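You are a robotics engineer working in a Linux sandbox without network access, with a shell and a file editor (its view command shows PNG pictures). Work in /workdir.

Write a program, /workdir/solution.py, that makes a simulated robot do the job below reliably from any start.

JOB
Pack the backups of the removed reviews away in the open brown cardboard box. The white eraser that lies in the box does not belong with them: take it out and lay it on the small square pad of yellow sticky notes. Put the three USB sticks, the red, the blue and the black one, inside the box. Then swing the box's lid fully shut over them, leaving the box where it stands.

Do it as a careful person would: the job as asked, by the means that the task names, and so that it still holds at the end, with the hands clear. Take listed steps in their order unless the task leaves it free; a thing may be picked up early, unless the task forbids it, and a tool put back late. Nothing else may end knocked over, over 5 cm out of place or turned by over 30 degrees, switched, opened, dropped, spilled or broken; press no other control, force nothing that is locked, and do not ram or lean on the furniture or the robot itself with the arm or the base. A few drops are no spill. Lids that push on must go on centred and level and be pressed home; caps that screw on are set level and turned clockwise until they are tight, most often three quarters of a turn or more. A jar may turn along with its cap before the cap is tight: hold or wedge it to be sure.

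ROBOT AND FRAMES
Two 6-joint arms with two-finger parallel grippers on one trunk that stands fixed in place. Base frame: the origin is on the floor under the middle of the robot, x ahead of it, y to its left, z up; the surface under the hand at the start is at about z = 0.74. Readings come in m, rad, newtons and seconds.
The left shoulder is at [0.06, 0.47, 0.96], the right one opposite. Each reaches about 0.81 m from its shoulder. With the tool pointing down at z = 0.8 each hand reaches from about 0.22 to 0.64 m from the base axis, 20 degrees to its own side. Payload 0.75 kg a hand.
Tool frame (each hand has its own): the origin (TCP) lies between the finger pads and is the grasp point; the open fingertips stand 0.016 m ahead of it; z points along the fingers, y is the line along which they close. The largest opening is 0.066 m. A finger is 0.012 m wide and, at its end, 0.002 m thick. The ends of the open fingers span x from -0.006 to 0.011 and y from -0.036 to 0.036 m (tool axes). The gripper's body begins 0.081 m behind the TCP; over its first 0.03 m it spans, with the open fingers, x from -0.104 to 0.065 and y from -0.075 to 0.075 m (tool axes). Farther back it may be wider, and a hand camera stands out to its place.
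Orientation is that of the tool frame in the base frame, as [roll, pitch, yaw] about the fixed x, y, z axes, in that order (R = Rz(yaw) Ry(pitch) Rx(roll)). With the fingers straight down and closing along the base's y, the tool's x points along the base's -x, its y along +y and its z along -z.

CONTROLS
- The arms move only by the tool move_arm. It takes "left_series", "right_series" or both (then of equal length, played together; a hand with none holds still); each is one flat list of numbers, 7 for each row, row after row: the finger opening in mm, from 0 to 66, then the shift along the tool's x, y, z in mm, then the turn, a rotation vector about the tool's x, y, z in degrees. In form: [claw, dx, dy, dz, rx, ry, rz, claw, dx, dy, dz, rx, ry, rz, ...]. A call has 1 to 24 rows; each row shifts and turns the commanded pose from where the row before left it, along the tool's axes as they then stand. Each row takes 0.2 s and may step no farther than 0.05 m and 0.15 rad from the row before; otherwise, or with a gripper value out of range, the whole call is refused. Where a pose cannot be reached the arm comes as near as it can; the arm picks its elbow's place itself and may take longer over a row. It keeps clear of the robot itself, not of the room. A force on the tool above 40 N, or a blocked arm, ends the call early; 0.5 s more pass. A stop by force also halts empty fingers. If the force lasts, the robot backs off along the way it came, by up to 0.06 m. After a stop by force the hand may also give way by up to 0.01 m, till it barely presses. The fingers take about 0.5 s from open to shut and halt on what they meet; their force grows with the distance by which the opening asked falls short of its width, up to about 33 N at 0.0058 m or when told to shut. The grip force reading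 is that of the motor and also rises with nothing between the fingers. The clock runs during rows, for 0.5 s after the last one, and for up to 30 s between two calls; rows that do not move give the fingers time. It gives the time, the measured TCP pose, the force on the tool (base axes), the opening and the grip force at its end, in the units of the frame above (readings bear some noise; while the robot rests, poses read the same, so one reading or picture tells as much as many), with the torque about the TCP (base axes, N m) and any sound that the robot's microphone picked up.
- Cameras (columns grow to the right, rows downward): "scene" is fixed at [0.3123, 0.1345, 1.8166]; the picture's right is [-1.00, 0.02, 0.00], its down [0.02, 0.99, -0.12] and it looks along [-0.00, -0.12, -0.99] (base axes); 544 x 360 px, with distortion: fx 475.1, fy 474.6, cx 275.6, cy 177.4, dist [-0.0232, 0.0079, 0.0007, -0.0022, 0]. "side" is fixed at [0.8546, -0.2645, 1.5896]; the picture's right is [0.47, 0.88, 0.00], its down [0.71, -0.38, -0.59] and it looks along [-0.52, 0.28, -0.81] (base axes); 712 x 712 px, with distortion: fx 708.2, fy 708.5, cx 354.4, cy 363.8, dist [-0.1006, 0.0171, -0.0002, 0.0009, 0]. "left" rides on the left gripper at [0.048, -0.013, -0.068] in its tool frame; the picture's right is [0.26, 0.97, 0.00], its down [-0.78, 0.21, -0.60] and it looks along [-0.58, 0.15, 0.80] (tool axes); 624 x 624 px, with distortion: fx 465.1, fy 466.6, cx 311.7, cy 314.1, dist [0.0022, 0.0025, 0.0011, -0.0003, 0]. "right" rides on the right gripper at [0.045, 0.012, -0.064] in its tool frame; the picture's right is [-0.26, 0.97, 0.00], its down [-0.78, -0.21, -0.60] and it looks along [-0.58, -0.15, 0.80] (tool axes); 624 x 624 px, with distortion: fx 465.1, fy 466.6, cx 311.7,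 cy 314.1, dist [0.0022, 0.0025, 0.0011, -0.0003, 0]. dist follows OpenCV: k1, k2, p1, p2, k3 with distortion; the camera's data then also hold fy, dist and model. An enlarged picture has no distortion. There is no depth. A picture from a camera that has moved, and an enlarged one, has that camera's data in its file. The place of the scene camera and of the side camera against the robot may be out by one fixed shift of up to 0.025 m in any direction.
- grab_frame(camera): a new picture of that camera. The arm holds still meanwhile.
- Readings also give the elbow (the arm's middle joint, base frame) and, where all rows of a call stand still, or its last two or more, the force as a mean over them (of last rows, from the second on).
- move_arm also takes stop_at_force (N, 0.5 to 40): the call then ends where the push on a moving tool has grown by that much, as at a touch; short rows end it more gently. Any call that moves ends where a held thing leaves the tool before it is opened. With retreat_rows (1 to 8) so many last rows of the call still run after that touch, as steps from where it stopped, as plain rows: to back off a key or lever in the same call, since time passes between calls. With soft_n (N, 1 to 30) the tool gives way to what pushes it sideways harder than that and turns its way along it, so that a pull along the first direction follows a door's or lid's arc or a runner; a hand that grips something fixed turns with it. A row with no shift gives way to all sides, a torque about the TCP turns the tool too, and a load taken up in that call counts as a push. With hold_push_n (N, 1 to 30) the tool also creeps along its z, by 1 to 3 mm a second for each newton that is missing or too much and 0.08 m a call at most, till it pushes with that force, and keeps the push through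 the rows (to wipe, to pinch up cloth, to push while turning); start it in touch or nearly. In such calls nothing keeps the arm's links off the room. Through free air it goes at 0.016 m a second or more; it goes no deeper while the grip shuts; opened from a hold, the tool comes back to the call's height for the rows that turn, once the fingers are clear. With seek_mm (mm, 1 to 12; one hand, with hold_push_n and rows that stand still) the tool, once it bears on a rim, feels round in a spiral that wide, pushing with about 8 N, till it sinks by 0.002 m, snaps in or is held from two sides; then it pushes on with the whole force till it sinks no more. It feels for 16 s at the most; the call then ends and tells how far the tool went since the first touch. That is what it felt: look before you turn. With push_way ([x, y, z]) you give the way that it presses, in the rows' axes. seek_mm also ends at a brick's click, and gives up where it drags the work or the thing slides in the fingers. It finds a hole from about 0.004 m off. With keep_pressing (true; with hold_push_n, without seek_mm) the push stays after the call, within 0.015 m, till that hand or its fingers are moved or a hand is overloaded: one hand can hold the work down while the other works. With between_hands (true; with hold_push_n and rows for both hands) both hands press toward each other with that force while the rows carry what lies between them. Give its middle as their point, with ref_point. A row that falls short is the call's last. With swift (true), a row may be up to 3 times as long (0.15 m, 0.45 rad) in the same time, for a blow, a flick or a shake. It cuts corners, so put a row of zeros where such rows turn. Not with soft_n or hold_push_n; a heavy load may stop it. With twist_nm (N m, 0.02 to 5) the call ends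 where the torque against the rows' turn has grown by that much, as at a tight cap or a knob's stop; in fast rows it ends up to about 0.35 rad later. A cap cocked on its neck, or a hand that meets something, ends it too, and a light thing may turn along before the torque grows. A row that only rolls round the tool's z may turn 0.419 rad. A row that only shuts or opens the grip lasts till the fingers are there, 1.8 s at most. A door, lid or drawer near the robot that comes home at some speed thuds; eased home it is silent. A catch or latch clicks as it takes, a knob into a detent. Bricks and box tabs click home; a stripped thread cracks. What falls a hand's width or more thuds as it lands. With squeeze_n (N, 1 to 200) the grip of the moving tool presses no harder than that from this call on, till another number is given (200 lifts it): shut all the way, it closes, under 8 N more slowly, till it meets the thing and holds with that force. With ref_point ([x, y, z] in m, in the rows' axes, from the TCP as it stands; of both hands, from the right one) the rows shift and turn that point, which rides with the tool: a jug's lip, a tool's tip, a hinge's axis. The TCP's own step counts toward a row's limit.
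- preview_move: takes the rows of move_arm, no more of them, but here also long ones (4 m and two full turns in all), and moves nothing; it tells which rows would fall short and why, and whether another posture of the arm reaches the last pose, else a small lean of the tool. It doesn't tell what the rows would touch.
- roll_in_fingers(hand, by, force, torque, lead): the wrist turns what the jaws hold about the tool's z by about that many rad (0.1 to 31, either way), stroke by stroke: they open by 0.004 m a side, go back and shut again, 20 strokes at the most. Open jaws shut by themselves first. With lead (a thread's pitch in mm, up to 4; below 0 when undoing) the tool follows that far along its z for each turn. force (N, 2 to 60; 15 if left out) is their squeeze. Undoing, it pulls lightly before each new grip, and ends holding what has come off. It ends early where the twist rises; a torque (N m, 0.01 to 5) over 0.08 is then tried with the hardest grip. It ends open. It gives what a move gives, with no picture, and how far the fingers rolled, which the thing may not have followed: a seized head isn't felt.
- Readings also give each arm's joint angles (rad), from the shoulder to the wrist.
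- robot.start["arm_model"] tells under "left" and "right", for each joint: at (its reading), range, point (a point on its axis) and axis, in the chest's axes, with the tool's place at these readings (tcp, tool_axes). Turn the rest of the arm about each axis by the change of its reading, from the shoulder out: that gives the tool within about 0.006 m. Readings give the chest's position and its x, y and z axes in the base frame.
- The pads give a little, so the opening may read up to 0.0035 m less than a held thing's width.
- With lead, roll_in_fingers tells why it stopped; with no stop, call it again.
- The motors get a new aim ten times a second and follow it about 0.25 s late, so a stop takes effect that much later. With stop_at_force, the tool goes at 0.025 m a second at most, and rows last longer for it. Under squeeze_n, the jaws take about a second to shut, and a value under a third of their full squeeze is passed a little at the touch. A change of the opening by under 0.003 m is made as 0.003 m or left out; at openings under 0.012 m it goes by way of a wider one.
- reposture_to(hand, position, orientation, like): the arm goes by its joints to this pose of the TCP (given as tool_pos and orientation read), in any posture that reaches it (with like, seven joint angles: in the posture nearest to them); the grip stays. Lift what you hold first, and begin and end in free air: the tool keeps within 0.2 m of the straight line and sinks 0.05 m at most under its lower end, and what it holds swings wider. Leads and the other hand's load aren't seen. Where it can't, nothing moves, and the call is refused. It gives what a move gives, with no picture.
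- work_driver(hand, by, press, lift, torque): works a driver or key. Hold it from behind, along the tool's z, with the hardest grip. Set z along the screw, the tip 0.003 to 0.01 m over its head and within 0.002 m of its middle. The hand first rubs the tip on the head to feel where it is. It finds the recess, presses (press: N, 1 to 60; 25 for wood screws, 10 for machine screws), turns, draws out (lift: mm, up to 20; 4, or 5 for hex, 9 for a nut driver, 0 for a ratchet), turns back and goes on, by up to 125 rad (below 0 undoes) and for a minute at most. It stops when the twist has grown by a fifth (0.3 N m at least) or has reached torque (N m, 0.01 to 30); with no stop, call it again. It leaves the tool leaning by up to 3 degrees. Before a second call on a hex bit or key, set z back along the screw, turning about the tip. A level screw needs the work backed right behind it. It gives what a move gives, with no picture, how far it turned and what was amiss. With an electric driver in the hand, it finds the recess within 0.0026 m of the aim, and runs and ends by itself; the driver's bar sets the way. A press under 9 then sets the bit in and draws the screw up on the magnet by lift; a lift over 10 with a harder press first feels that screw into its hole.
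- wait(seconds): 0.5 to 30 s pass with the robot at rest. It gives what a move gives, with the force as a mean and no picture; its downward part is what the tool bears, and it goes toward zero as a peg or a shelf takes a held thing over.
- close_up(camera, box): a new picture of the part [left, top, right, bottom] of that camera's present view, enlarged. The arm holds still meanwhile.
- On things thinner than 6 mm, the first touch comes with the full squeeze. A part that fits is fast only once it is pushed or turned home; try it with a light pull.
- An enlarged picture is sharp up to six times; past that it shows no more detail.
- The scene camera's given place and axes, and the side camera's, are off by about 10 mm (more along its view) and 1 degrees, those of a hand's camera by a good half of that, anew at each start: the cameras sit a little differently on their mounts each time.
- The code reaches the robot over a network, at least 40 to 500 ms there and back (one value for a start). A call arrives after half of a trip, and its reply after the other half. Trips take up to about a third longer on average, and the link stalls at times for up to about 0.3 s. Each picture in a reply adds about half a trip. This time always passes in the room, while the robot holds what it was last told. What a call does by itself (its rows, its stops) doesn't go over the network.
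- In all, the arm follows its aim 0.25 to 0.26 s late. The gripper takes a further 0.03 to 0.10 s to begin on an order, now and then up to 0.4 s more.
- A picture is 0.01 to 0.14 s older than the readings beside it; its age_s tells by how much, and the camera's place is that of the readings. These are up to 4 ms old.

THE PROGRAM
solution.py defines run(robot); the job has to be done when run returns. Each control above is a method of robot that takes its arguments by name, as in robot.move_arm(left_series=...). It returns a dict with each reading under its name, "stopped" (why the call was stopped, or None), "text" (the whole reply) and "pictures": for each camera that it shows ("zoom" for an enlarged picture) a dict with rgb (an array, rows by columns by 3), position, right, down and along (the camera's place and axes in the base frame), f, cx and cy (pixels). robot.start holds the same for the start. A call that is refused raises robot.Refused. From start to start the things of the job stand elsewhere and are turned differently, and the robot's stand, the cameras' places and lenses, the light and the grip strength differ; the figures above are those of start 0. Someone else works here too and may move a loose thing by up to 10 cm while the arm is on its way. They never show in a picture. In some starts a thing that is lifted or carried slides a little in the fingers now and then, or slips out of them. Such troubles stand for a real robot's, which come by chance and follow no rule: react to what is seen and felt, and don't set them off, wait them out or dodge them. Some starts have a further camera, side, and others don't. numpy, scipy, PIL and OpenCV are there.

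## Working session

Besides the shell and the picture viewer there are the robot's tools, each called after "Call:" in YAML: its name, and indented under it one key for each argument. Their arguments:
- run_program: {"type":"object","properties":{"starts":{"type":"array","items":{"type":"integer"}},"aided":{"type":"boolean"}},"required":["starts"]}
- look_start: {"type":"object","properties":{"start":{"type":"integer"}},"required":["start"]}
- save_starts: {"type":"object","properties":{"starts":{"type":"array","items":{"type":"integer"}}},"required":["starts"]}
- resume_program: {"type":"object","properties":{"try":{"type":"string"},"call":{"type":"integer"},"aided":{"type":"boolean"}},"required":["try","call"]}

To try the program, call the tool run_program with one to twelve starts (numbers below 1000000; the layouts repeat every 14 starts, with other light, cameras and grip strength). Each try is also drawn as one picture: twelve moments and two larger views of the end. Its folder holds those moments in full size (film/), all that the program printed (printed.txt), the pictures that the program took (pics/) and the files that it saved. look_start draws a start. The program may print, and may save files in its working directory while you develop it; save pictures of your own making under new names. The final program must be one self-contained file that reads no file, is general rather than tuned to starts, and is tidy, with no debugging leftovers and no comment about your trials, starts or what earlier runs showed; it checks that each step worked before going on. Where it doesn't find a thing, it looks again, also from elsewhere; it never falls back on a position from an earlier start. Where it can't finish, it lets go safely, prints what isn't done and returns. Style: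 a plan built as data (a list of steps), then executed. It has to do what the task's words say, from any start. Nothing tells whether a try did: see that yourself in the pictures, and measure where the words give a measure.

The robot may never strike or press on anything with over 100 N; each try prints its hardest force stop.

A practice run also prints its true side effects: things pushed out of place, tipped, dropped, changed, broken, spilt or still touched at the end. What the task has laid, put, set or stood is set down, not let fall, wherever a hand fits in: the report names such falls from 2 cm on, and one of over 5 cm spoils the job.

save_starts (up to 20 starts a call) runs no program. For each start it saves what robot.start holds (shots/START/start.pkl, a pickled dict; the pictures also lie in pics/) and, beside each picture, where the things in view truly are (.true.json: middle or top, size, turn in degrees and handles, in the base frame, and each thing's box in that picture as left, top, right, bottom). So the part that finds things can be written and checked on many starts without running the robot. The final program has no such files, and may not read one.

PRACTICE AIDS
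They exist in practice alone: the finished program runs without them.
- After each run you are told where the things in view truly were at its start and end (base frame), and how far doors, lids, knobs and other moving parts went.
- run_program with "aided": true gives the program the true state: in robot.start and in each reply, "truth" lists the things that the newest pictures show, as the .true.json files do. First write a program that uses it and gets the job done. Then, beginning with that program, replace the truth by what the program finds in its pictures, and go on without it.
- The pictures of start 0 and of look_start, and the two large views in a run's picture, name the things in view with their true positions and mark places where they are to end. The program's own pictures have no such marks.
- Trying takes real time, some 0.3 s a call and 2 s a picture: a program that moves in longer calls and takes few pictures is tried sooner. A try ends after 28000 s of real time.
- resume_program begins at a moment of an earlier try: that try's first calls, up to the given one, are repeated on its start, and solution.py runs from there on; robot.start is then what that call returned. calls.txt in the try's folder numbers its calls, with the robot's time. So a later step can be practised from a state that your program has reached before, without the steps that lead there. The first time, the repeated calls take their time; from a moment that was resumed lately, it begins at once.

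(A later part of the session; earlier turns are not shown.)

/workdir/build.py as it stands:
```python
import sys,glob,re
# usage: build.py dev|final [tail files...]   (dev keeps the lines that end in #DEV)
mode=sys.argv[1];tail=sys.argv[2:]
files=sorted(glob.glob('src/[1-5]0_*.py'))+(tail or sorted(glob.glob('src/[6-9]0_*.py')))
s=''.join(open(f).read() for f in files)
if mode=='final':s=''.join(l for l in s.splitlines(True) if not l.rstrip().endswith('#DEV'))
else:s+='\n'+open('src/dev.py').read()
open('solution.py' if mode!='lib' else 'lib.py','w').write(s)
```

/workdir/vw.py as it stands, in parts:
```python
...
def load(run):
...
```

Call:
run_program:
  starts: [22,1,2,4,6,9]

```text
start 22: the program ran to its end; ended at 459 s after 275 calls; force stops 0; side effects: none; picture: runs/012_start22/film.png
truly, at the start (base frame, m): eraser middle [0.447, 0.052, 0.75], turned -73.0 degrees; sticky notes middle [0.547, 0.26, 0.745], turned -64.0 degrees; usb stick middle [0.478, 0.363, 0.744], turned 165.0 degrees; cardboard box middle [0.446, 0.092, 0.777], turned -89.0 degrees; usb stick middle [0.39, -0.166, 0.744], turned -3.0 degrees; usb stick middle [0.471, -0.053, 0.744], turned -58.0 degrees; box lid middle [0.529, 0.093, 0.888], turned to 105.0 degrees (shut 0.0, open 110.0); note sheet middle [0.702, 0.469, 0.749], its own corners [[0.685, 0.361, 0.743], [0.803, 0.426, 0.752], [0.719, 0.577, 0.752], [0.602, 0.511, 0.741]], 100% lying open; booklet middle [0.693, 0.482, 0.747], its own corners [[0.689, 0.356, 0.743], [0.696, 0.36, 0.745], [0.584, 0.538, 0.74], [0.578, 0.534, 0.74]], 52% lying open; down arrow key middle [0.722, 0.381, 0.746], slid to -0.0 (shut 0.0, open 0.001); right arrow key middle [0.724, 0.36, 0.746], slid to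 -0.0 (shut 0.0, open 0.001); up arrow key middle [0.741, 0.383, 0.747], slid to -0.0 (shut 0.0, open 0.001); right shift key middle [0.743, 0.361, 0.747], slid to -0.0 (shut 0.0, open 0.001); mouse back button middle [0.766, 0.279, 0.767], slid to -0.0 (shut 0.0, open 0.001); quote key middle [0.759, 0.394, 0.748], slid to -0.0 (shut 0.0, open 0.001); enter key middle [0.762, 0.368, 0.748], slid to -0.0 (shut 0.0, open 0.001)
truly, at the end (base frame, m): eraser middle [0.549, 0.26, 0.756], turned -70.0 degrees; sticky notes middle [0.547, 0.26, 0.745], turned -64.0 degrees; cardboard box middle [0.451, 0.087, 0.777], turned -89.0 degrees; usb stick middle [0.448, 0.055, 0.748], turned 1.0 degrees; usb stick middle [0.455, 0.092, 0.748], turned 3.0 degrees; box lid middle [0.441, 0.087, 0.815], turned to -0.0 degrees (shut 0.0, open 110.0)
truly, parts that move: box lid turns from 0 (shut) to 110 (open) degrees: 105 at the start, -0 to 105.3 on the way, -0 at the end; down arrow key slides from 0 (shut) to 1 (open) mm: -0 at the start, -0 to -0 on the way, -0 at the end; right arrow key slides from 0 (shut) to 1 (open) mm: -0 at the start, -0 to -0 on the way, -0 at the end; up arrow key slides from 0 (shut) to 1 (open) mm: -0 at the start, -0 to -0 on the way, -0 at the end; right shift key slides from 0 (shut) to 1 (open) mm: -0 at the start, -0 to -0 on the way, -0 at the end; mouse back button slides from 0 (shut) to 1 (open) mm: -0 at the start, -0 to -0 on the way, -0 at the end; quote key slides from 0 (shut) to 1 (open) mm: -0 at the start, -0 to -0 on the way, -0 at the end; enter key slides from 0 (shut) to 1 (open) mm: -0 at the start, -0 to -0 on the way, -0 at the end
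put the red stick in the box: the fingers closed to 0 mm on the red stick
put the red stick in the box: the red stick lies 0.08 m from where it was
Done: the eraser is on the pad, the sticks are in the box and the lid is shut.

start 1: the program ran to its end; ended at 236 s after 133 calls; force stops 0; side effects: none; picture: runs/012_start1/film.png
truly, at the start (base frame, m): eraser middle [0.421, 0.015, 0.75], turned -175.0 degrees; sticky notes middle [0.401, 0.319, 0.745], turned 17.0 degrees; usb stick middle [0.41, 0.182, 0.744], turned -172.0 degrees; cardboard box middle [0.46, 0.007, 0.777], turned 169.0 degrees; usb stick middle [0.318, -0.097, 0.744], turned 2.0 degrees; usb stick middle [0.47, -0.145, 0.744], turned 21.0 degrees; box lid middle [0.444, -0.075, 0.888], turned to 105.0 degrees (shut 0.0, open 110.0)
truly, at the end (base frame, m): eraser middle [0.503, -0.055, 0.75], turned -177.0 degrees; sticky notes middle [0.401, 0.319, 0.745], turned 17.0 degrees; usb stick middle [0.41, 0.182, 0.744], turned -172.0 degrees; cardboard box middle [0.464, -0.002, 0.777], turned 167.0 degrees; usb stick middle [0.318, -0.097, 0.744], turned 2.0 degrees; usb stick middle [0.47, -0.145, 0.744], turned 21.0 degrees; box lid middle [0.445, -0.089, 0.886], turned to 109.8 degrees (shut 0.0, open 110.0)
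truly, parts that move: box lid turns from 0 (shut) to 110 (open) degrees: 105 at the start, 105 to 110 on the way, 109.8 at the end; down arrow key slides from 0 (shut) to 1 (open) mm: -0 at the start, -0 to -0 on the way, -0 at the end; right arrow key slides from 0 (shut) to 1 (open) mm: -0 at the start, -0 to -0 on the way, -0 at the end; up arrow key slides from 0 (shut) to 1 (open) mm: -0 at the start, -0 to -0 on the way, -0 at the end; right shift key slides from 0 (shut) to 1 (open) mm: -0 at the start, -0 to -0 on the way, -0 at the end; quote key slides from 0 (shut) to 1 (open) mm: -0 at the start, -0 to -0 on the way, -0 at the end; enter key slides from 0 (shut) to 1 (open) mm: -0 at the start, -0 to -0 on the way, -0 at the end; mouse back button slides from 0 (shut) to 1 (open) mm: -0 at the start, -0 to -0 on the way, -0 at the end
lay the eraser on the pad: the eraser lies 0.09 m from where it was
lay the eraser on the pad: the eraser is not under the hand
lay the eraser on the pad: the fingers closed to 0 mm on the eraser
lay the eraser on the pad: the eraser lies 0.02 m from where it was
lay the eraser on the pad: the fingers closed to 0 mm on the eraser
lay the eraser on the pad: the fingers closed to 0 mm on the eraser
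lay the eraser on the pad: the fingers closed to 0 mm on the eraser
Not done: lay the eraser on the pad; choose the sticks' places in the box; put the red stick in the box; put the blue stick in the box; put the black stick in the box; see that the three sticks are in the box; shut the lid; see that the eraser is on the pad; take the hands clear

start 2: the program ran to its end; ended at 620 s after 344 calls; force stops 0; side effects: none; picture: runs/012_start2/film.png
truly, at the start (base frame, m): eraser middle [0.431, 0.079, 0.75], turned 100.0 degrees; sticky notes middle [0.456, 0.205, 0.745], turned -156.0 degrees; usb stick middle [0.379, 0.294, 0.744], turned 82.0 degrees; cardboard box middle [0.427, 0.039, 0.777], turned 84.0 degrees; usb stick middle [0.344, -0.215, 0.744], turned 90.0 degrees; usb stick middle [0.44, -0.167, 0.744], turned -164.0 degrees; box lid middle [0.344, 0.048, 0.888], turned to 105.0 degrees (shut 0.0, open 110.0)
truly, at the end (base frame, m): eraser middle [0.458, 0.202, 0.756], turned -85.0 degrees; sticky notes middle [0.456, 0.205, 0.745], turned -155.0 degrees; usb stick middle [0.45, 0.056, 0.748], turned -6.0 degrees; cardboard box middle [0.431, 0.048, 0.777], turned 85.0 degrees; usb stick middle [0.442, 0.025, 0.757], turned 176.0 degrees; box lid middle [0.441, 0.047, 0.815], turned to -0.0 degrees (shut 0.0, open 110.0)
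truly, parts that move: box lid turns from 0 (shut) to 110 (open) degrees: 105 at the start, -0 to 106.2 on the way, -0 at the end; right arrow key slides from 0 (shut) to 1 (open) mm: -0 at the start, -0 to -0 on the way, -0 at the end; mouse back button slides from 0 (shut) to 1 (open) mm: -0 at the start, -0 to -0 on the way, -0 at the end; down arrow key slides from 0 (shut) to 1 (open) mm: -0 at the start, -0 to -0 on the way, -0 at the end; right shift key slides from 0 (shut) to 1 (open) mm: -0 at the start, -0 to -0 on the way, -0 at the end; mouse forward button slides from 0 (shut) to 1 (open) mm: -0 at the start, -0 to -0 on the way, -0 at the end; up arrow key slides from 0 (shut) to 1 (open) mm: -0 at the start, -0 to -0 on the way, -0 at the end; enter key slides from 0 (shut) to 1 (open) mm: -0 at the start, -0 to -0 on the way, -0 at the end
lay the eraser on the pad: stopped in row 10 (left hand): the held thing left the tool; the commanded pose is now the measured one
put the blue stick in the box: the blue stick lies 0.02 m from where it was
see that the three sticks are in the box: the blue stick was not found
see that the three sticks are in the box: the blue stick was not found
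see that the three sticks are in the box: the blue stick was not found
Done: the eraser is on the pad, the sticks are in the box and the lid is shut.

start 4: the program ran to its end; ended at 361 s after 197 calls; force stops 0; side effects: none; picture: runs/012_start4/film.png
truly, at the start (base frame, m): eraser middle [0.454, 0.045, 0.75], turned 130.0 degrees; sticky notes middle [0.454, 0.236, 0.745], turned -88.0 degrees; usb stick middle [0.283, 0.201, 0.744], turned 49.0 degrees; cardboard box middle [0.47, 0.008, 0.777], turned 114.0 degrees; usb stick middle [0.284, -0.125, 0.744], turned 152.0 degrees; usb stick middle [0.436, -0.167, 0.744], turned -141.0 degrees; box lid middle [0.394, -0.025, 0.888], turned to 105.0 degrees (shut 0.0, open 110.0)
truly, at the end (base frame, m): eraser middle [0.457, 0.234, 0.756], turned 149.0 degrees; sticky notes middle [0.454, 0.236, 0.745], turned -88.0 degrees; usb stick middle [0.458, 0.035, 0.748], turned 25.0 degrees; cardboard box middle [0.47, 0.012, 0.777], turned 114.0 degrees; usb stick middle [0.498, 0.004, 0.748], turned 21.0 degrees; usb stick middle [0.476, -0.009, 0.757], turned 176.0 degrees; box lid middle [0.479, 0.016, 0.815], turned to -0.0 degrees (shut 0.0, open 110.0)
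truly, parts that move: box lid turns from 0 (shut) to 110 (open) degrees: 105 at the start, -0 to 105.2 on the way, -0 at the end; right arrow key slides from 0 (shut) to 1 (open) mm: -0 at the start, -0 to -0 on the way, -0 at the end; down arrow key slides from 0 (shut) to 1 (open) mm: -0 at the start, -0 to -0 on the way, -0 at the end; right shift key slides from 0 (shut) to 1 (open) mm: -0 at the start, -0 to -0 on the way, -0 at the end; up arrow key slides from 0 (shut) to 1 (open) mm: -0 at the start, -0 to -0 on the way, -0 at the end; mouse back button slides from 0 (shut) to 1 (open) mm: -0 at the start, -0 to -0 on the way, -0 at the end; enter key slides from 0 (shut) to 1 (open) mm: -0 at the start, -0 to -0 on the way, -0 at the end; quote key slides from 0 (shut) to 1 (open) mm: -0 at the start, -0 to -0 on the way, -0 at the end
lay the eraser on the pad: the eraser lies 0.04 m from where it was
Done: the eraser is on the pad, the sticks are in the box and the lid is shut.

start 6: the program ran to its end; ended at 323 s after 184 calls; force stops 8, the hardest at 40 N; side effects: none; picture: runs/012_start6/film.png
truly, at the start (base frame, m): eraser middle [0.427, 0.044, 0.75], turned 131.0 degrees; sticky notes middle [0.466, 0.209, 0.745], turned 173.0 degrees; usb stick middle [0.331, 0.23, 0.744], turned -25.0 degrees; cardboard box middle [0.444, 0.008, 0.777], turned 115.0 degrees; usb stick middle [0.502, -0.256, 0.744], turned -1.0 degrees; usb stick middle [0.524, -0.204, 0.744], turned 44.0 degrees; box lid middle [0.368, -0.027, 0.888], turned to 105.0 degrees (shut 0.0, open 110.0)
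truly, at the end (base frame, m): eraser middle [0.469, 0.209, 0.756], turned -70.0 degrees; sticky notes middle [0.466, 0.209, 0.745], turned 173.0 degrees; usb stick middle [0.449, 0.024, 0.748], turned 47.0 degrees; cardboard box middle [0.446, 0.008, 0.777], turned 115.0 degrees; usb stick middle [0.474, 0.016, 0.753], turned 12.0 degrees; usb stick middle [0.476, -0.016, 0.748], turned 23.0 degrees; box lid middle [0.454, 0.012, 0.815], turned to -0.0 degrees (shut 0.0, open 110.0)
truly, parts that move: box lid turns from 0 (shut) to 110 (open) degrees: 105 at the start, -0 to 105.2 on the way, -0 at the end; right arrow key slides from 0 (shut) to 1 (open) mm: -0 at the start, -0 to -0 on the way, -0 at the end; down arrow key slides from 0 (shut) to 1 (open) mm: -0 at the start, -0 to -0 on the way, -0 at the end; mouse back button slides from 0 (shut) to 1 (open) mm: -0 at the start, -0 to -0 on the way, -0 at the end; right shift key slides from 0 (shut) to 1 (open) mm: -0 at the start, -0 to -0 on the way, -0 at the end; up arrow key slides from 0 (shut) to 1 (open) mm: -0 at the start, -0 to -0 on the way, -0 at the end; mouse forward button slides from 0 (shut) to 1 (open) mm: -0 at the start, -0 to -0 on the way, -0 at the end; enter key slides from 0 (shut) to 1 (open) mm: -0 at the start, -0 to -0 on the way, -0 at the end
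put the blue stick in the box: stopped in row 5 (right hand): the force on the tool passed its limit at 40 N (the readings are from after the stop); the commanded pose is now the measured one
put the blue stick in the box: stopped in row 4 (right hand): the force on the tool passed its limit at 40 N (the readings are from after the stop); the commanded pose is now the measured one
put the black stick in the box: stopped in row 4 (right hand): the force on the tool passed its limit at 40 N (the readings are from after the stop); the commanded pose is now the measured one
Done: the eraser is on the pad, the sticks are in the box and the lid is shut.

start 9: the program ran to its end; ended at 354 s after 176 calls; force stops 0; side effects: none; picture: runs/012_start9/film.png
truly, at the start (base frame, m): eraser middle [0.432, 0.033, 0.75], turned 12.0 degrees; sticky notes middle [0.428, 0.43, 0.745], turned -146.0 degrees; usb stick middle [0.436, 0.225, 0.744], turned 38.0 degrees; cardboard box middle [0.392, 0.036, 0.777], turned -4.0 degrees; usb stick middle [0.396, -0.101, 0.744], turned -139.0 degrees; usb stick middle [0.472, -0.18, 0.744], turned 103.0 degrees; box lid middle [0.398, 0.119, 0.888], turned to 105.0 degrees (shut 0.0, open 110.0)
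truly, at the end (base frame, m): eraser middle [0.426, 0.427, 0.756], turned -153.0 degrees; sticky notes middle [0.428, 0.43, 0.745], turned -146.0 degrees; usb stick middle [0.394, 0.022, 0.748], turned -94.0 degrees; cardboard box middle [0.394, 0.037, 0.777], turned -4.0 degrees; usb stick middle [0.432, 0.027, 0.748], turned -95.0 degrees; usb stick middle [0.472, -0.18, 0.744], turned 103.0 degrees; box lid middle [0.399, 0.12, 0.888], turned to 105.2 degrees (shut 0.0, open 110.0)
truly, parts that move: box lid turns from 0 (shut) to 110 (open) degrees: 105 at the start, 105 to 105.2 on the way, 105.2 at the end; down arrow key slides from 0 (shut) to 1 (open) mm: -0 at the start, -0 to -0 on the way, -0 at the end; right arrow key slides from 0 (shut) to 1 (open) mm: -0 at the start, -0 to -0 on the way, -0 at the end; up arrow key slides from 0 (shut) to 1 (open) mm: -0 at the start, -0 to -0 on the way, -0 at the end; letter z key slides from 0 (shut) to 1 (open) mm: -0 at the start, -0 to -0 on the way, -0 at the end; right shift key slides from 0 (shut) to 1 (open) mm: -0 at the start, -0 to -0 on the way, -0 at the end; control key slides from 0 (shut) to 1 (open) mm: -0 at the start, -0 to -0 on the way, -0 at the end; letter f key slides from 0 (shut) to 1 (open) mm: -0 at the start, -0 to -0 on the way, -0 at the end
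put the black stick in the box: the black stick is not under the hand
put the black stick in the box: the black stick is not under the hand
put the black stick in the box: the black stick is not under the hand
put the black stick in the box: the black stick is not under the hand
put the black stick in the box: the black stick is not under the hand
put the black stick in the box: the black stick is not under the hand
put the black stick in the box: the black stick is not under the hand
Not done: put the black stick in the box; see that the three sticks are in the box; shut the lid; see that the eraser is on the pad; take the hands clear
```

```bash
cd /workdir && python3 build.py lib /dev/null; grep -v "settle\|path\|fuse .* box\|touch" runs/012_start1/log.txt | cut -c1-200 | sed -n '12,75p'; cat > pl.sh <<'E'
#!/bin/bash
# list picture call numbers of a run between times
python3 - "$@" <<'P'
from vw import *
D=load(sys.argv[1]);print(*[i for i in D if float(sys.argv[2])<=D[i][4]<=float(sys.argv[3]) and (len(sys.argv)<5 or D[i][0].camera in sys.argv[4:])])
P
E
chmod +x pl.sh; python3 vw.py runs/012_start1 v/a.png 5 380 $(./pl.sh runs/012_start1 25 300 left | cut -d' ' -f1-15)
```

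```text
[27]     eraser [0.4246 0.025  4.7582 0.004 ] sd [0.0063 0.0062 0.0317 0.0005]
[27]     red stick [0.4184 0.1969 8.2522 0.    ] sd [0.0062 0.0062 0.0578 0.0005]
[27]     blue stick [ 0.3125 -0.0874  1.9435  0.    ] sd [0.0068 0.0064 0.0627 0.0005]
[27]     black stick [ 0.4661 -0.1438 21.2124  0.    ] sd [0.0067 0.0063 0.0233 0.0005]
[27] ===== look at the pad
[31] fuse left pad 75 75 3.5
[31] ===== lay the eraser on the pad
[31] route left 10.9 0.0 [0.0065 0.0081 0.0682 1.    ] [0.1584 0.2578 0.0749 0.0995]
[31] put eraser left pad [-0.7513 -0.0046 -0.     -0.272  -0.0247 -0.1053  0.0122 -0.0006  0.0103] [0.0065 0.0081 0.0682 1.    ]
[37] check box left True misfit 0.056
[37] fuse left eraser 52 58 0.6
[37] strayed 0.0038413824433710894
[49] fuse left eraser 0 0 0.0
[49] fuse left eraser 0 0 0.0
[49] fuse left eraser 17 14 1.6
[49] strayed 0.08660473777492476
[49] PROBLEM the eraser lies 0.09 m from where it was
[54] route left 25.6 0.0 [0.0014 0.0039 0.0554 0.0795] [0.1756 0.2752 0.0859 0.1037]
[54] put eraser left pad [-0.441   0.0044 -0.008  -0.2316  0.1237  0.2798  0.03    0.0027  0.0273] [0.0014 0.0039 0.0554 0.0795]
[67] check box left True misfit 0.024
[67] fuse left eraser 23 59 5.1
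[67] fuse left eraser 28 58 3.8
[67] strayed None
[67] PROBLEM the eraser is not under the hand
[77] check box scene True misfit 0.029
[77] fuse scene eraser 34 34 0.0
[77] route left 20.2 0.0 [0.0032 0.0071 0.0567 1.    ] [0.1604 0.2593 0.0806 0.1016]
[77] put eraser left pad [-0.3775 -0.0042  0.0062  0.2829 -0.0315 -0.2955  0.03   -0.007   0.0279] [0.0032 0.0071 0.0567 1.    ]
[87] check box left True misfit 0.048
[87] fuse left eraser 46 56 1.2
[87] strayed 0.005381205555772193
[97] fuse left eraser 46 67 1.5
[97] strayed 0.0011381203201184442
[104] down [ 0.5 -0.2  0.3] [-22.9  22.    2.8]
[105] gripped 0.0
[106] PROBLEM the fingers closed to 0 mm on the eraser
[111] route left 24.3 0.0 [0.0016 0.0048 0.0556 0.081 ] [0.1634 0.2628 0.087  0.1019]
[111] put eraser left pad [ 0.9193  0.001   0.0071 -0.271   0.0938  0.2914  0.03   -0.0009  0.0284] [0.0016 0.0048 0.0556 0.081 ]
[125] check box left True misfit 0.017
[125] fuse left eraser 26 55 15.7
[125] fuse left eraser 32 49 0.7
[125] strayed 0.017014507339034035
[125] PROBLEM the eraser lies 0.02 m from where it was
[127] route left 75.6 0.0 [-0.0022 -0.0062  0.0498  1.    ] [0.1594 0.2571 0.0622 0.1008]
[127] put eraser left pad [-0.438   0.0206  0.0079 -0.3055 -0.2942 -0.3     0.0285 -0.0044  0.0298] [-0.0022 -0.0062  0.0498  1.    ]
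[141] check box left True misfit 0.010
[141] fuse left eraser 22 31 1.5
[141] strayed 0.0030079564433194597
[149] fuse left eraser 39 62 0.5
[149] strayed 0.0014248144304123862
[159] down [ 0.7 -1.   2.1] [ 4.3 -3.2  8.1]
[160] gripped 0.0
[161] PROBLEM the fingers closed to 0 mm on the eraser
[166] route left 60.6 0.0 [-0.0038 -0.001   0.0502  1.    ] [0.1611 0.2601 0.0632 1.    ]
[166] put eraser left pad [-0.9098  0.02    0.008  -0.3275 -0.2838 -0.2993  0.0299 -0.0015  0.0304] [-0.0038 -0.001   0.0502  1.    ]
[172] check box left True misfit 0.005
[172] fuse left eraser 25 28 3.1
[172] strayed 0.004363046027272191
[180] fuse left eraser 44 61 0.5
[180] strayed 0.0004936841384774969
[192] down [ 1.3 -0.9  2.8] [ 16.8 -17.   11.4]
[193] gripped 0.0
[194] PROBLEM the fingers closed to 0 mm on the eraser
[199] route left 65.5 0.0 [-0.0046 -0.0017  0.0494  0.0687] [0.1657 0.2651 0.0617 1.    ]
```

View /workdir/v/a.png

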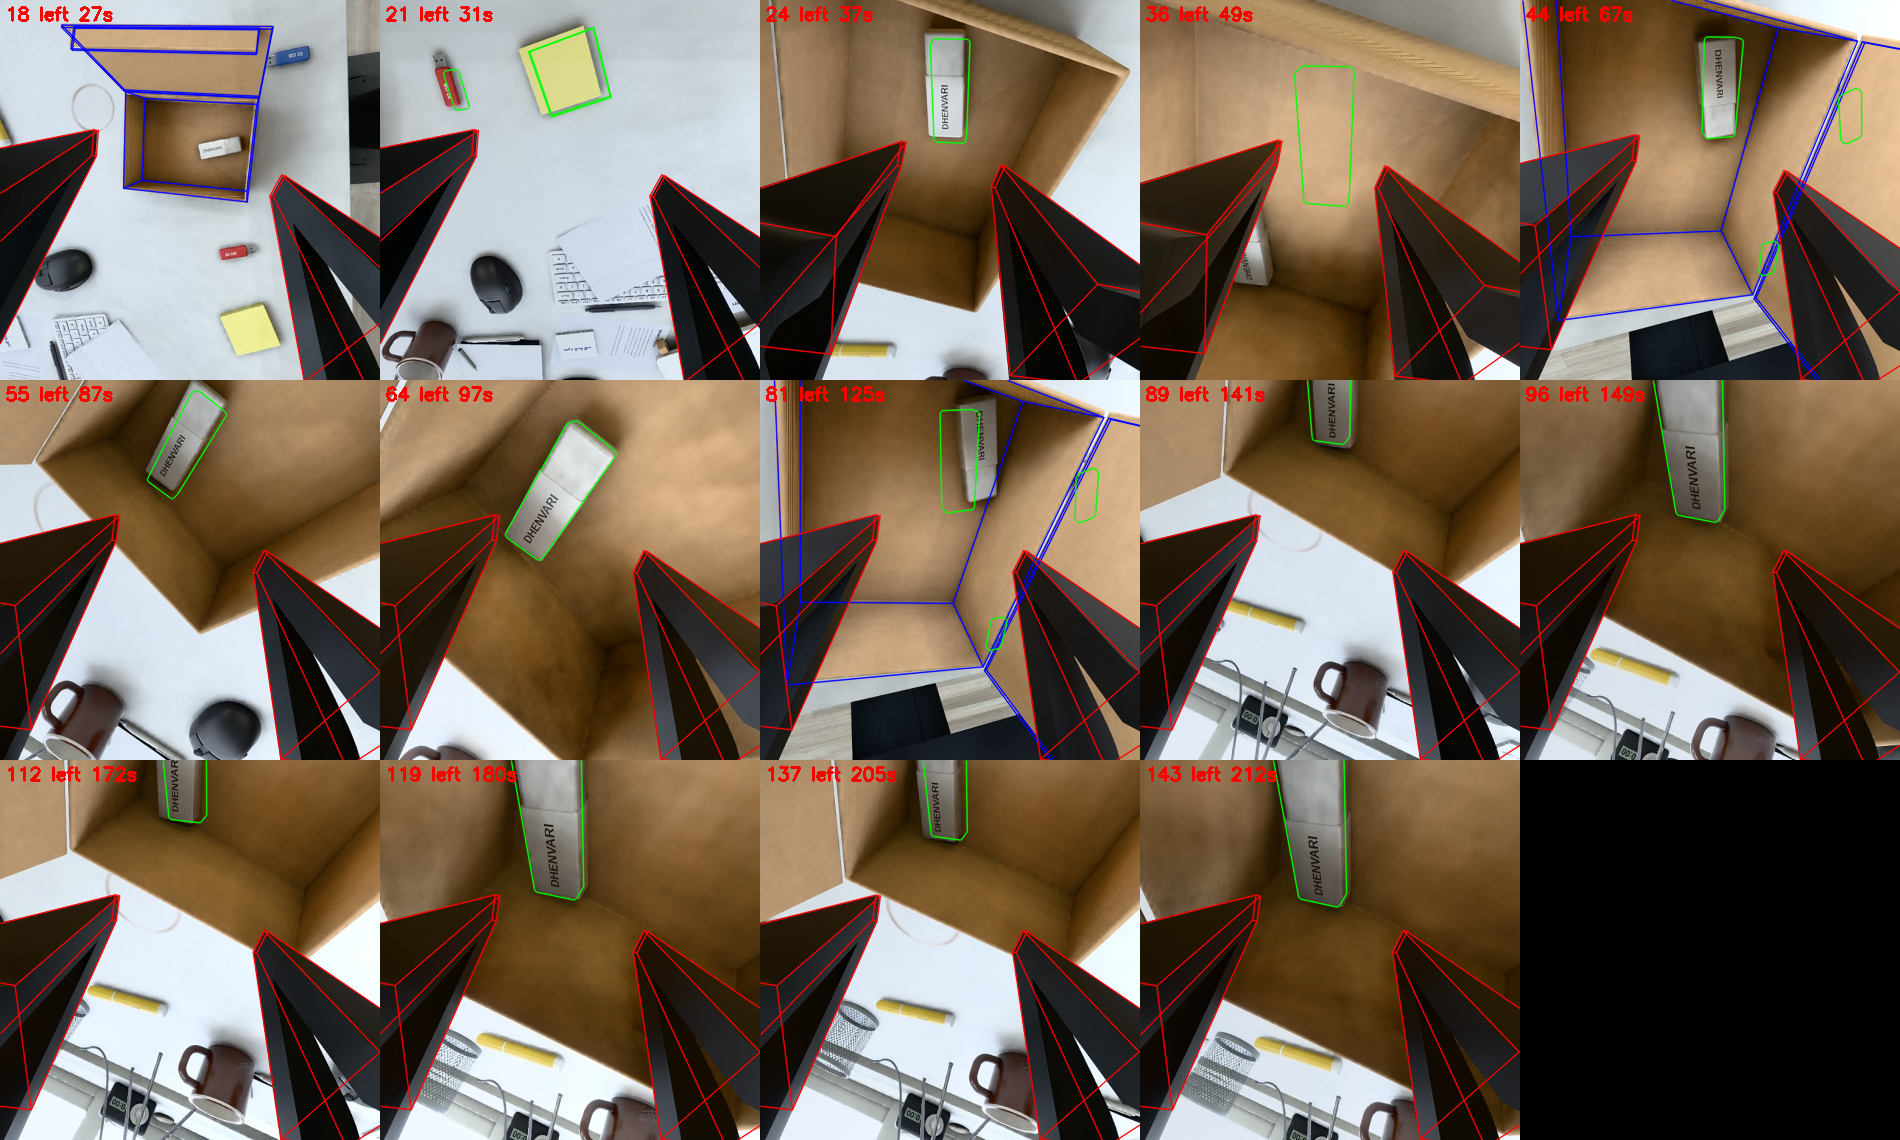

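```bash
cd /workdir && f(){ grep -v "settle\|path\|fuse .* box\|touch\|check box\|route\|strayed" runs/012_start$1/log.txt | cut -c1-170; }; echo 9; f 9 | awk -F'[][]' '$2>190' | head -14; echo 2; f 2 | awk -F'[][]' '$2>45 && $2<130 || $2>175' | head -75; python3 vw.py runs/012_start9 v/a9.png 5 380 $(./pl.sh runs/012_start9 190 250 | cut -d' ' -f1-5);  python3 vw.py runs/012_start2 v/a2.png 5 380 $(./pl.sh runs/012_start2 45 130 | cut -d' ' -f1-10); python3 -c "
import cv2,numpy as np
cv2.imwrite('v/a.png',np.vstack([cv2.imread('v/a9.png'),cv2.imread('v/a2.png')]))"
```

```text
9
[193] put blue stick right box [ 0.5919  0.0014 -0.     -0.0373  0.1853 -0.001   0.0298 -0.0035 -0.0015] [0.0234 0.1162 0.0649 0.05  ]
[199] fuse right blue stick 61 60 6.4
[208] fuse right blue stick 61 59 4.7
[215] down [-1.5 -0.9  0.8] [ -9.5 -10.9   8.7]
[217] gripped 0.0167
[219] grip blue stick 54 49 0.9 [ 0.0006  0.0001 -0.0018 -0.0029 -0.0045  0.0059]
[219] down [ 0.0404 -0.0025 -1.5983  0.0007  0.1316 -0.0023 -0.0059  0.    ] [0.0117 0.0347 0.0609 0.0077]
[233] grip blue stick 54 52 2.4 [ 0.      0.0002  0.0031  0.0008  0.0133 -0.0033]
[247] down [2.3 1.5 2.9] [-10.3 -17.9   8.1]
[252] fuse right blue stick 62 63 0.1
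[252] laid 0.0019116622992341452
[252] ===== put the black stick in the box
[252] put black stick right box [ 0.6435  0.      0.      0.      0.1426 -0.      0.03   -0.      0.    ] [0.1183 0.2175 0.0675 1.    ]
[260] fuse right black stick 17 39 1.9
2
[48] fuse left eraser 46 69 0.2
[54] down [2.4 0.9 1.6] [-14.7  17.    7.6]
[55] gripped 0.0211
[58] STOPPED stopped in row 10 (left hand): the held thing left the tool; the commanded pose is now the measured one
[58] PROBLEM stopped in row 10 (left hand): the held thing left the tool; the commanded pose is now the measured one
[66] fuse scene eraser 37 36 0.0
[66] put eraser left pad [-0.8668 -0.0053  0.      0.0145 -0.0148 -0.0628  0.008  -0.0059  0.0008] [0.0036 0.0063 0.0652 0.056 ]
[75] fuse left eraser 44 55 0.2
[82] fuse left eraser 57 57 0.4
[86] down [0.5 0.2 1.6] [-11.9  11.6   6.2]
[87] gripped 0.0209
[90] grip eraser 62 65 2.7 [ 0.0003 -0.0002 -0.0029 -0.0071  0.0536  0.0068]
[90] down [ 0.0001  0.     -1.9351 -0.0037 -0.0078  0.      0.      0.    ] [0.0448 0.0449 0.0682 0.0686]
[99] grip eraser 62 62 2.3 [ 0.0007  0.      0.0026  0.0042  0.0673 -0.0079]
[99] fuse left pad 61 57 1.4
[106] down [ 0.9 -1.8  3.4] [-10.6   5.6  12.4]
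[111] fuse left eraser 41 39 2.2
[111] laid 0.0019652218754292383
[111] fuse left pad 71 80 0.7
[111] ===== choose the sticks' places in the box
[111] ===== put the red stick in the box
[111] put red stick left box [-0.3093  0.0002  0.      0.      0.0237 -0.0011  0.03   -0.0001  0.    ] [0.0991 0.0961 0.0622 0.0531]
[129] fuse left red stick 59 59 4.3
[189] mount right 127 [ 0.0051  0.0005  0.0038 -0.0025 -0.0051  0.009 ]
[202] put blue stick right box [ 0.2052  0.0001  0.     -0.      0.0858  0.0008  0.03   -0.0001  0.0001] [0.1588 0.157  0.0619 0.0565]
[211] fuse right blue stick 43 44 15.7
[211] PROBLEM the blue stick lies 0.02 m from where it was
[213] relay right 0.8 4.5 12.7 [ 0.355  -0.1115 -1.1458  0.    ]
[213] put blue stick right box [-0.3681 -0.0001 -0.     -0.     -0.1659 -0.0013  0.03   -0.0001 -0.0001] [0.111  0.0995 0.0492 0.0457]
[231] fuse right blue stick 60 60 0.1
[236] fuse right blue stick 65 65 0.7
[239] down [ 0.9 -0.4  0.8] [ 4.7  2.  11.3]
[240] gripped 0.0168
[242] grip blue stick 45 45 0.9 [-0.0004  0.0002 -0.0015  0.008  -0.0033  0.0011]
[242] down [-0.0206 -0.0179 -1.5777  0.0229  0.1549 -0.012  -0.0063  0.    ] [ 0.007   0.0117  0.057  -0.0045]
[250] grip blue stick 37 44 0.3 [-0.     -0.0003  0.0002 -0.0038 -0.0059  0.0038]
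[262] down [0.3 1.6 1.3] [-21.9 -27.3   5.2]
[267] fuse right blue stick 46 46 0.3
[267] laid 0.001369490761546561
[267] ===== put the black stick in the box
[267] relay right 0.7 4.5 12.9 [ 0.355  -0.1115 -1.1433  0.    ]
[267] put black stick right box [-0.3827 -0.0001 -0.      0.     -0.2008  0.0026  0.03    0.0001 -0.0002] [0.0687 0.0812 0.0471 1.    ]
[284] fuse right black stick 43 45 7.2
[292] fuse right black stick 53 61 0.4
[301] down [-0.8  0.3  1.7] [-6.7 -5.2  5.6]
[302] gripped 0.0168
[305] grip black stick 30 36 1.1 [ 0.0006 -0.     -0.0006  0.012   0.047   0.0133]
[305] down [-0.0237 -0.0173 -1.5628  0.0979  0.1348 -0.007  -0.0049  0.    ] [ 0.0087  0.0114  0.0579 -0.0045]
[310] grip black stick 29 40 0.3 [ 0.0004 -0.0001  0.0002 -0.0018  0.0375 -0.0057]
[320] down [2.6 2.1 7.5] [-3.2 -2.9 10.5]
[325] fuse right black stick 27 42 0.4
[325] laid 0.003313797994925989
[325] ===== see that the three sticks are in the box
[336] fuse left red stick 61 66 2.7
[336] fuse left blue stick 22 55 1.6
[336] fuse left black stick 45 48 0.1
[400] PROBLEM the blue stick was not found
[408] fuse left red stick 63 66 0.1
[408] fuse left black stick 49 48 0.0
[473] PROBLEM the blue stick was not found
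[481] fuse left red stick 65 66 0.1
[481] fuse left black stick 50 50 0.0
[545] PROBLEM the blue stick was not found
[552] fuse left red stick 62 66 0.1
[552] fuse left black stick 48 47 0.1
[586] fuse left blue stick 30 43 0.1
[586] ===== shut the lid
[586] lid left 1.4580795663836088 [ 0.005   0.1098 -3.1416 -0.3388 -0.0421 -0.1791  0.1363]
[603] TEXT ['heard: thud']
[605] down [1.5 0.6 3.5] [-3.5  2.7  7.2]
[610] lid True 0.3548260231688087 0.3387373713804237
[614] lid True 0.2082626028888503 0.2625840517062883
[614] ===== see that the eraser is on the pad
[617] fuse left pad 65 67 0.1
[617] fuse left eraser 56 56 0.4
```

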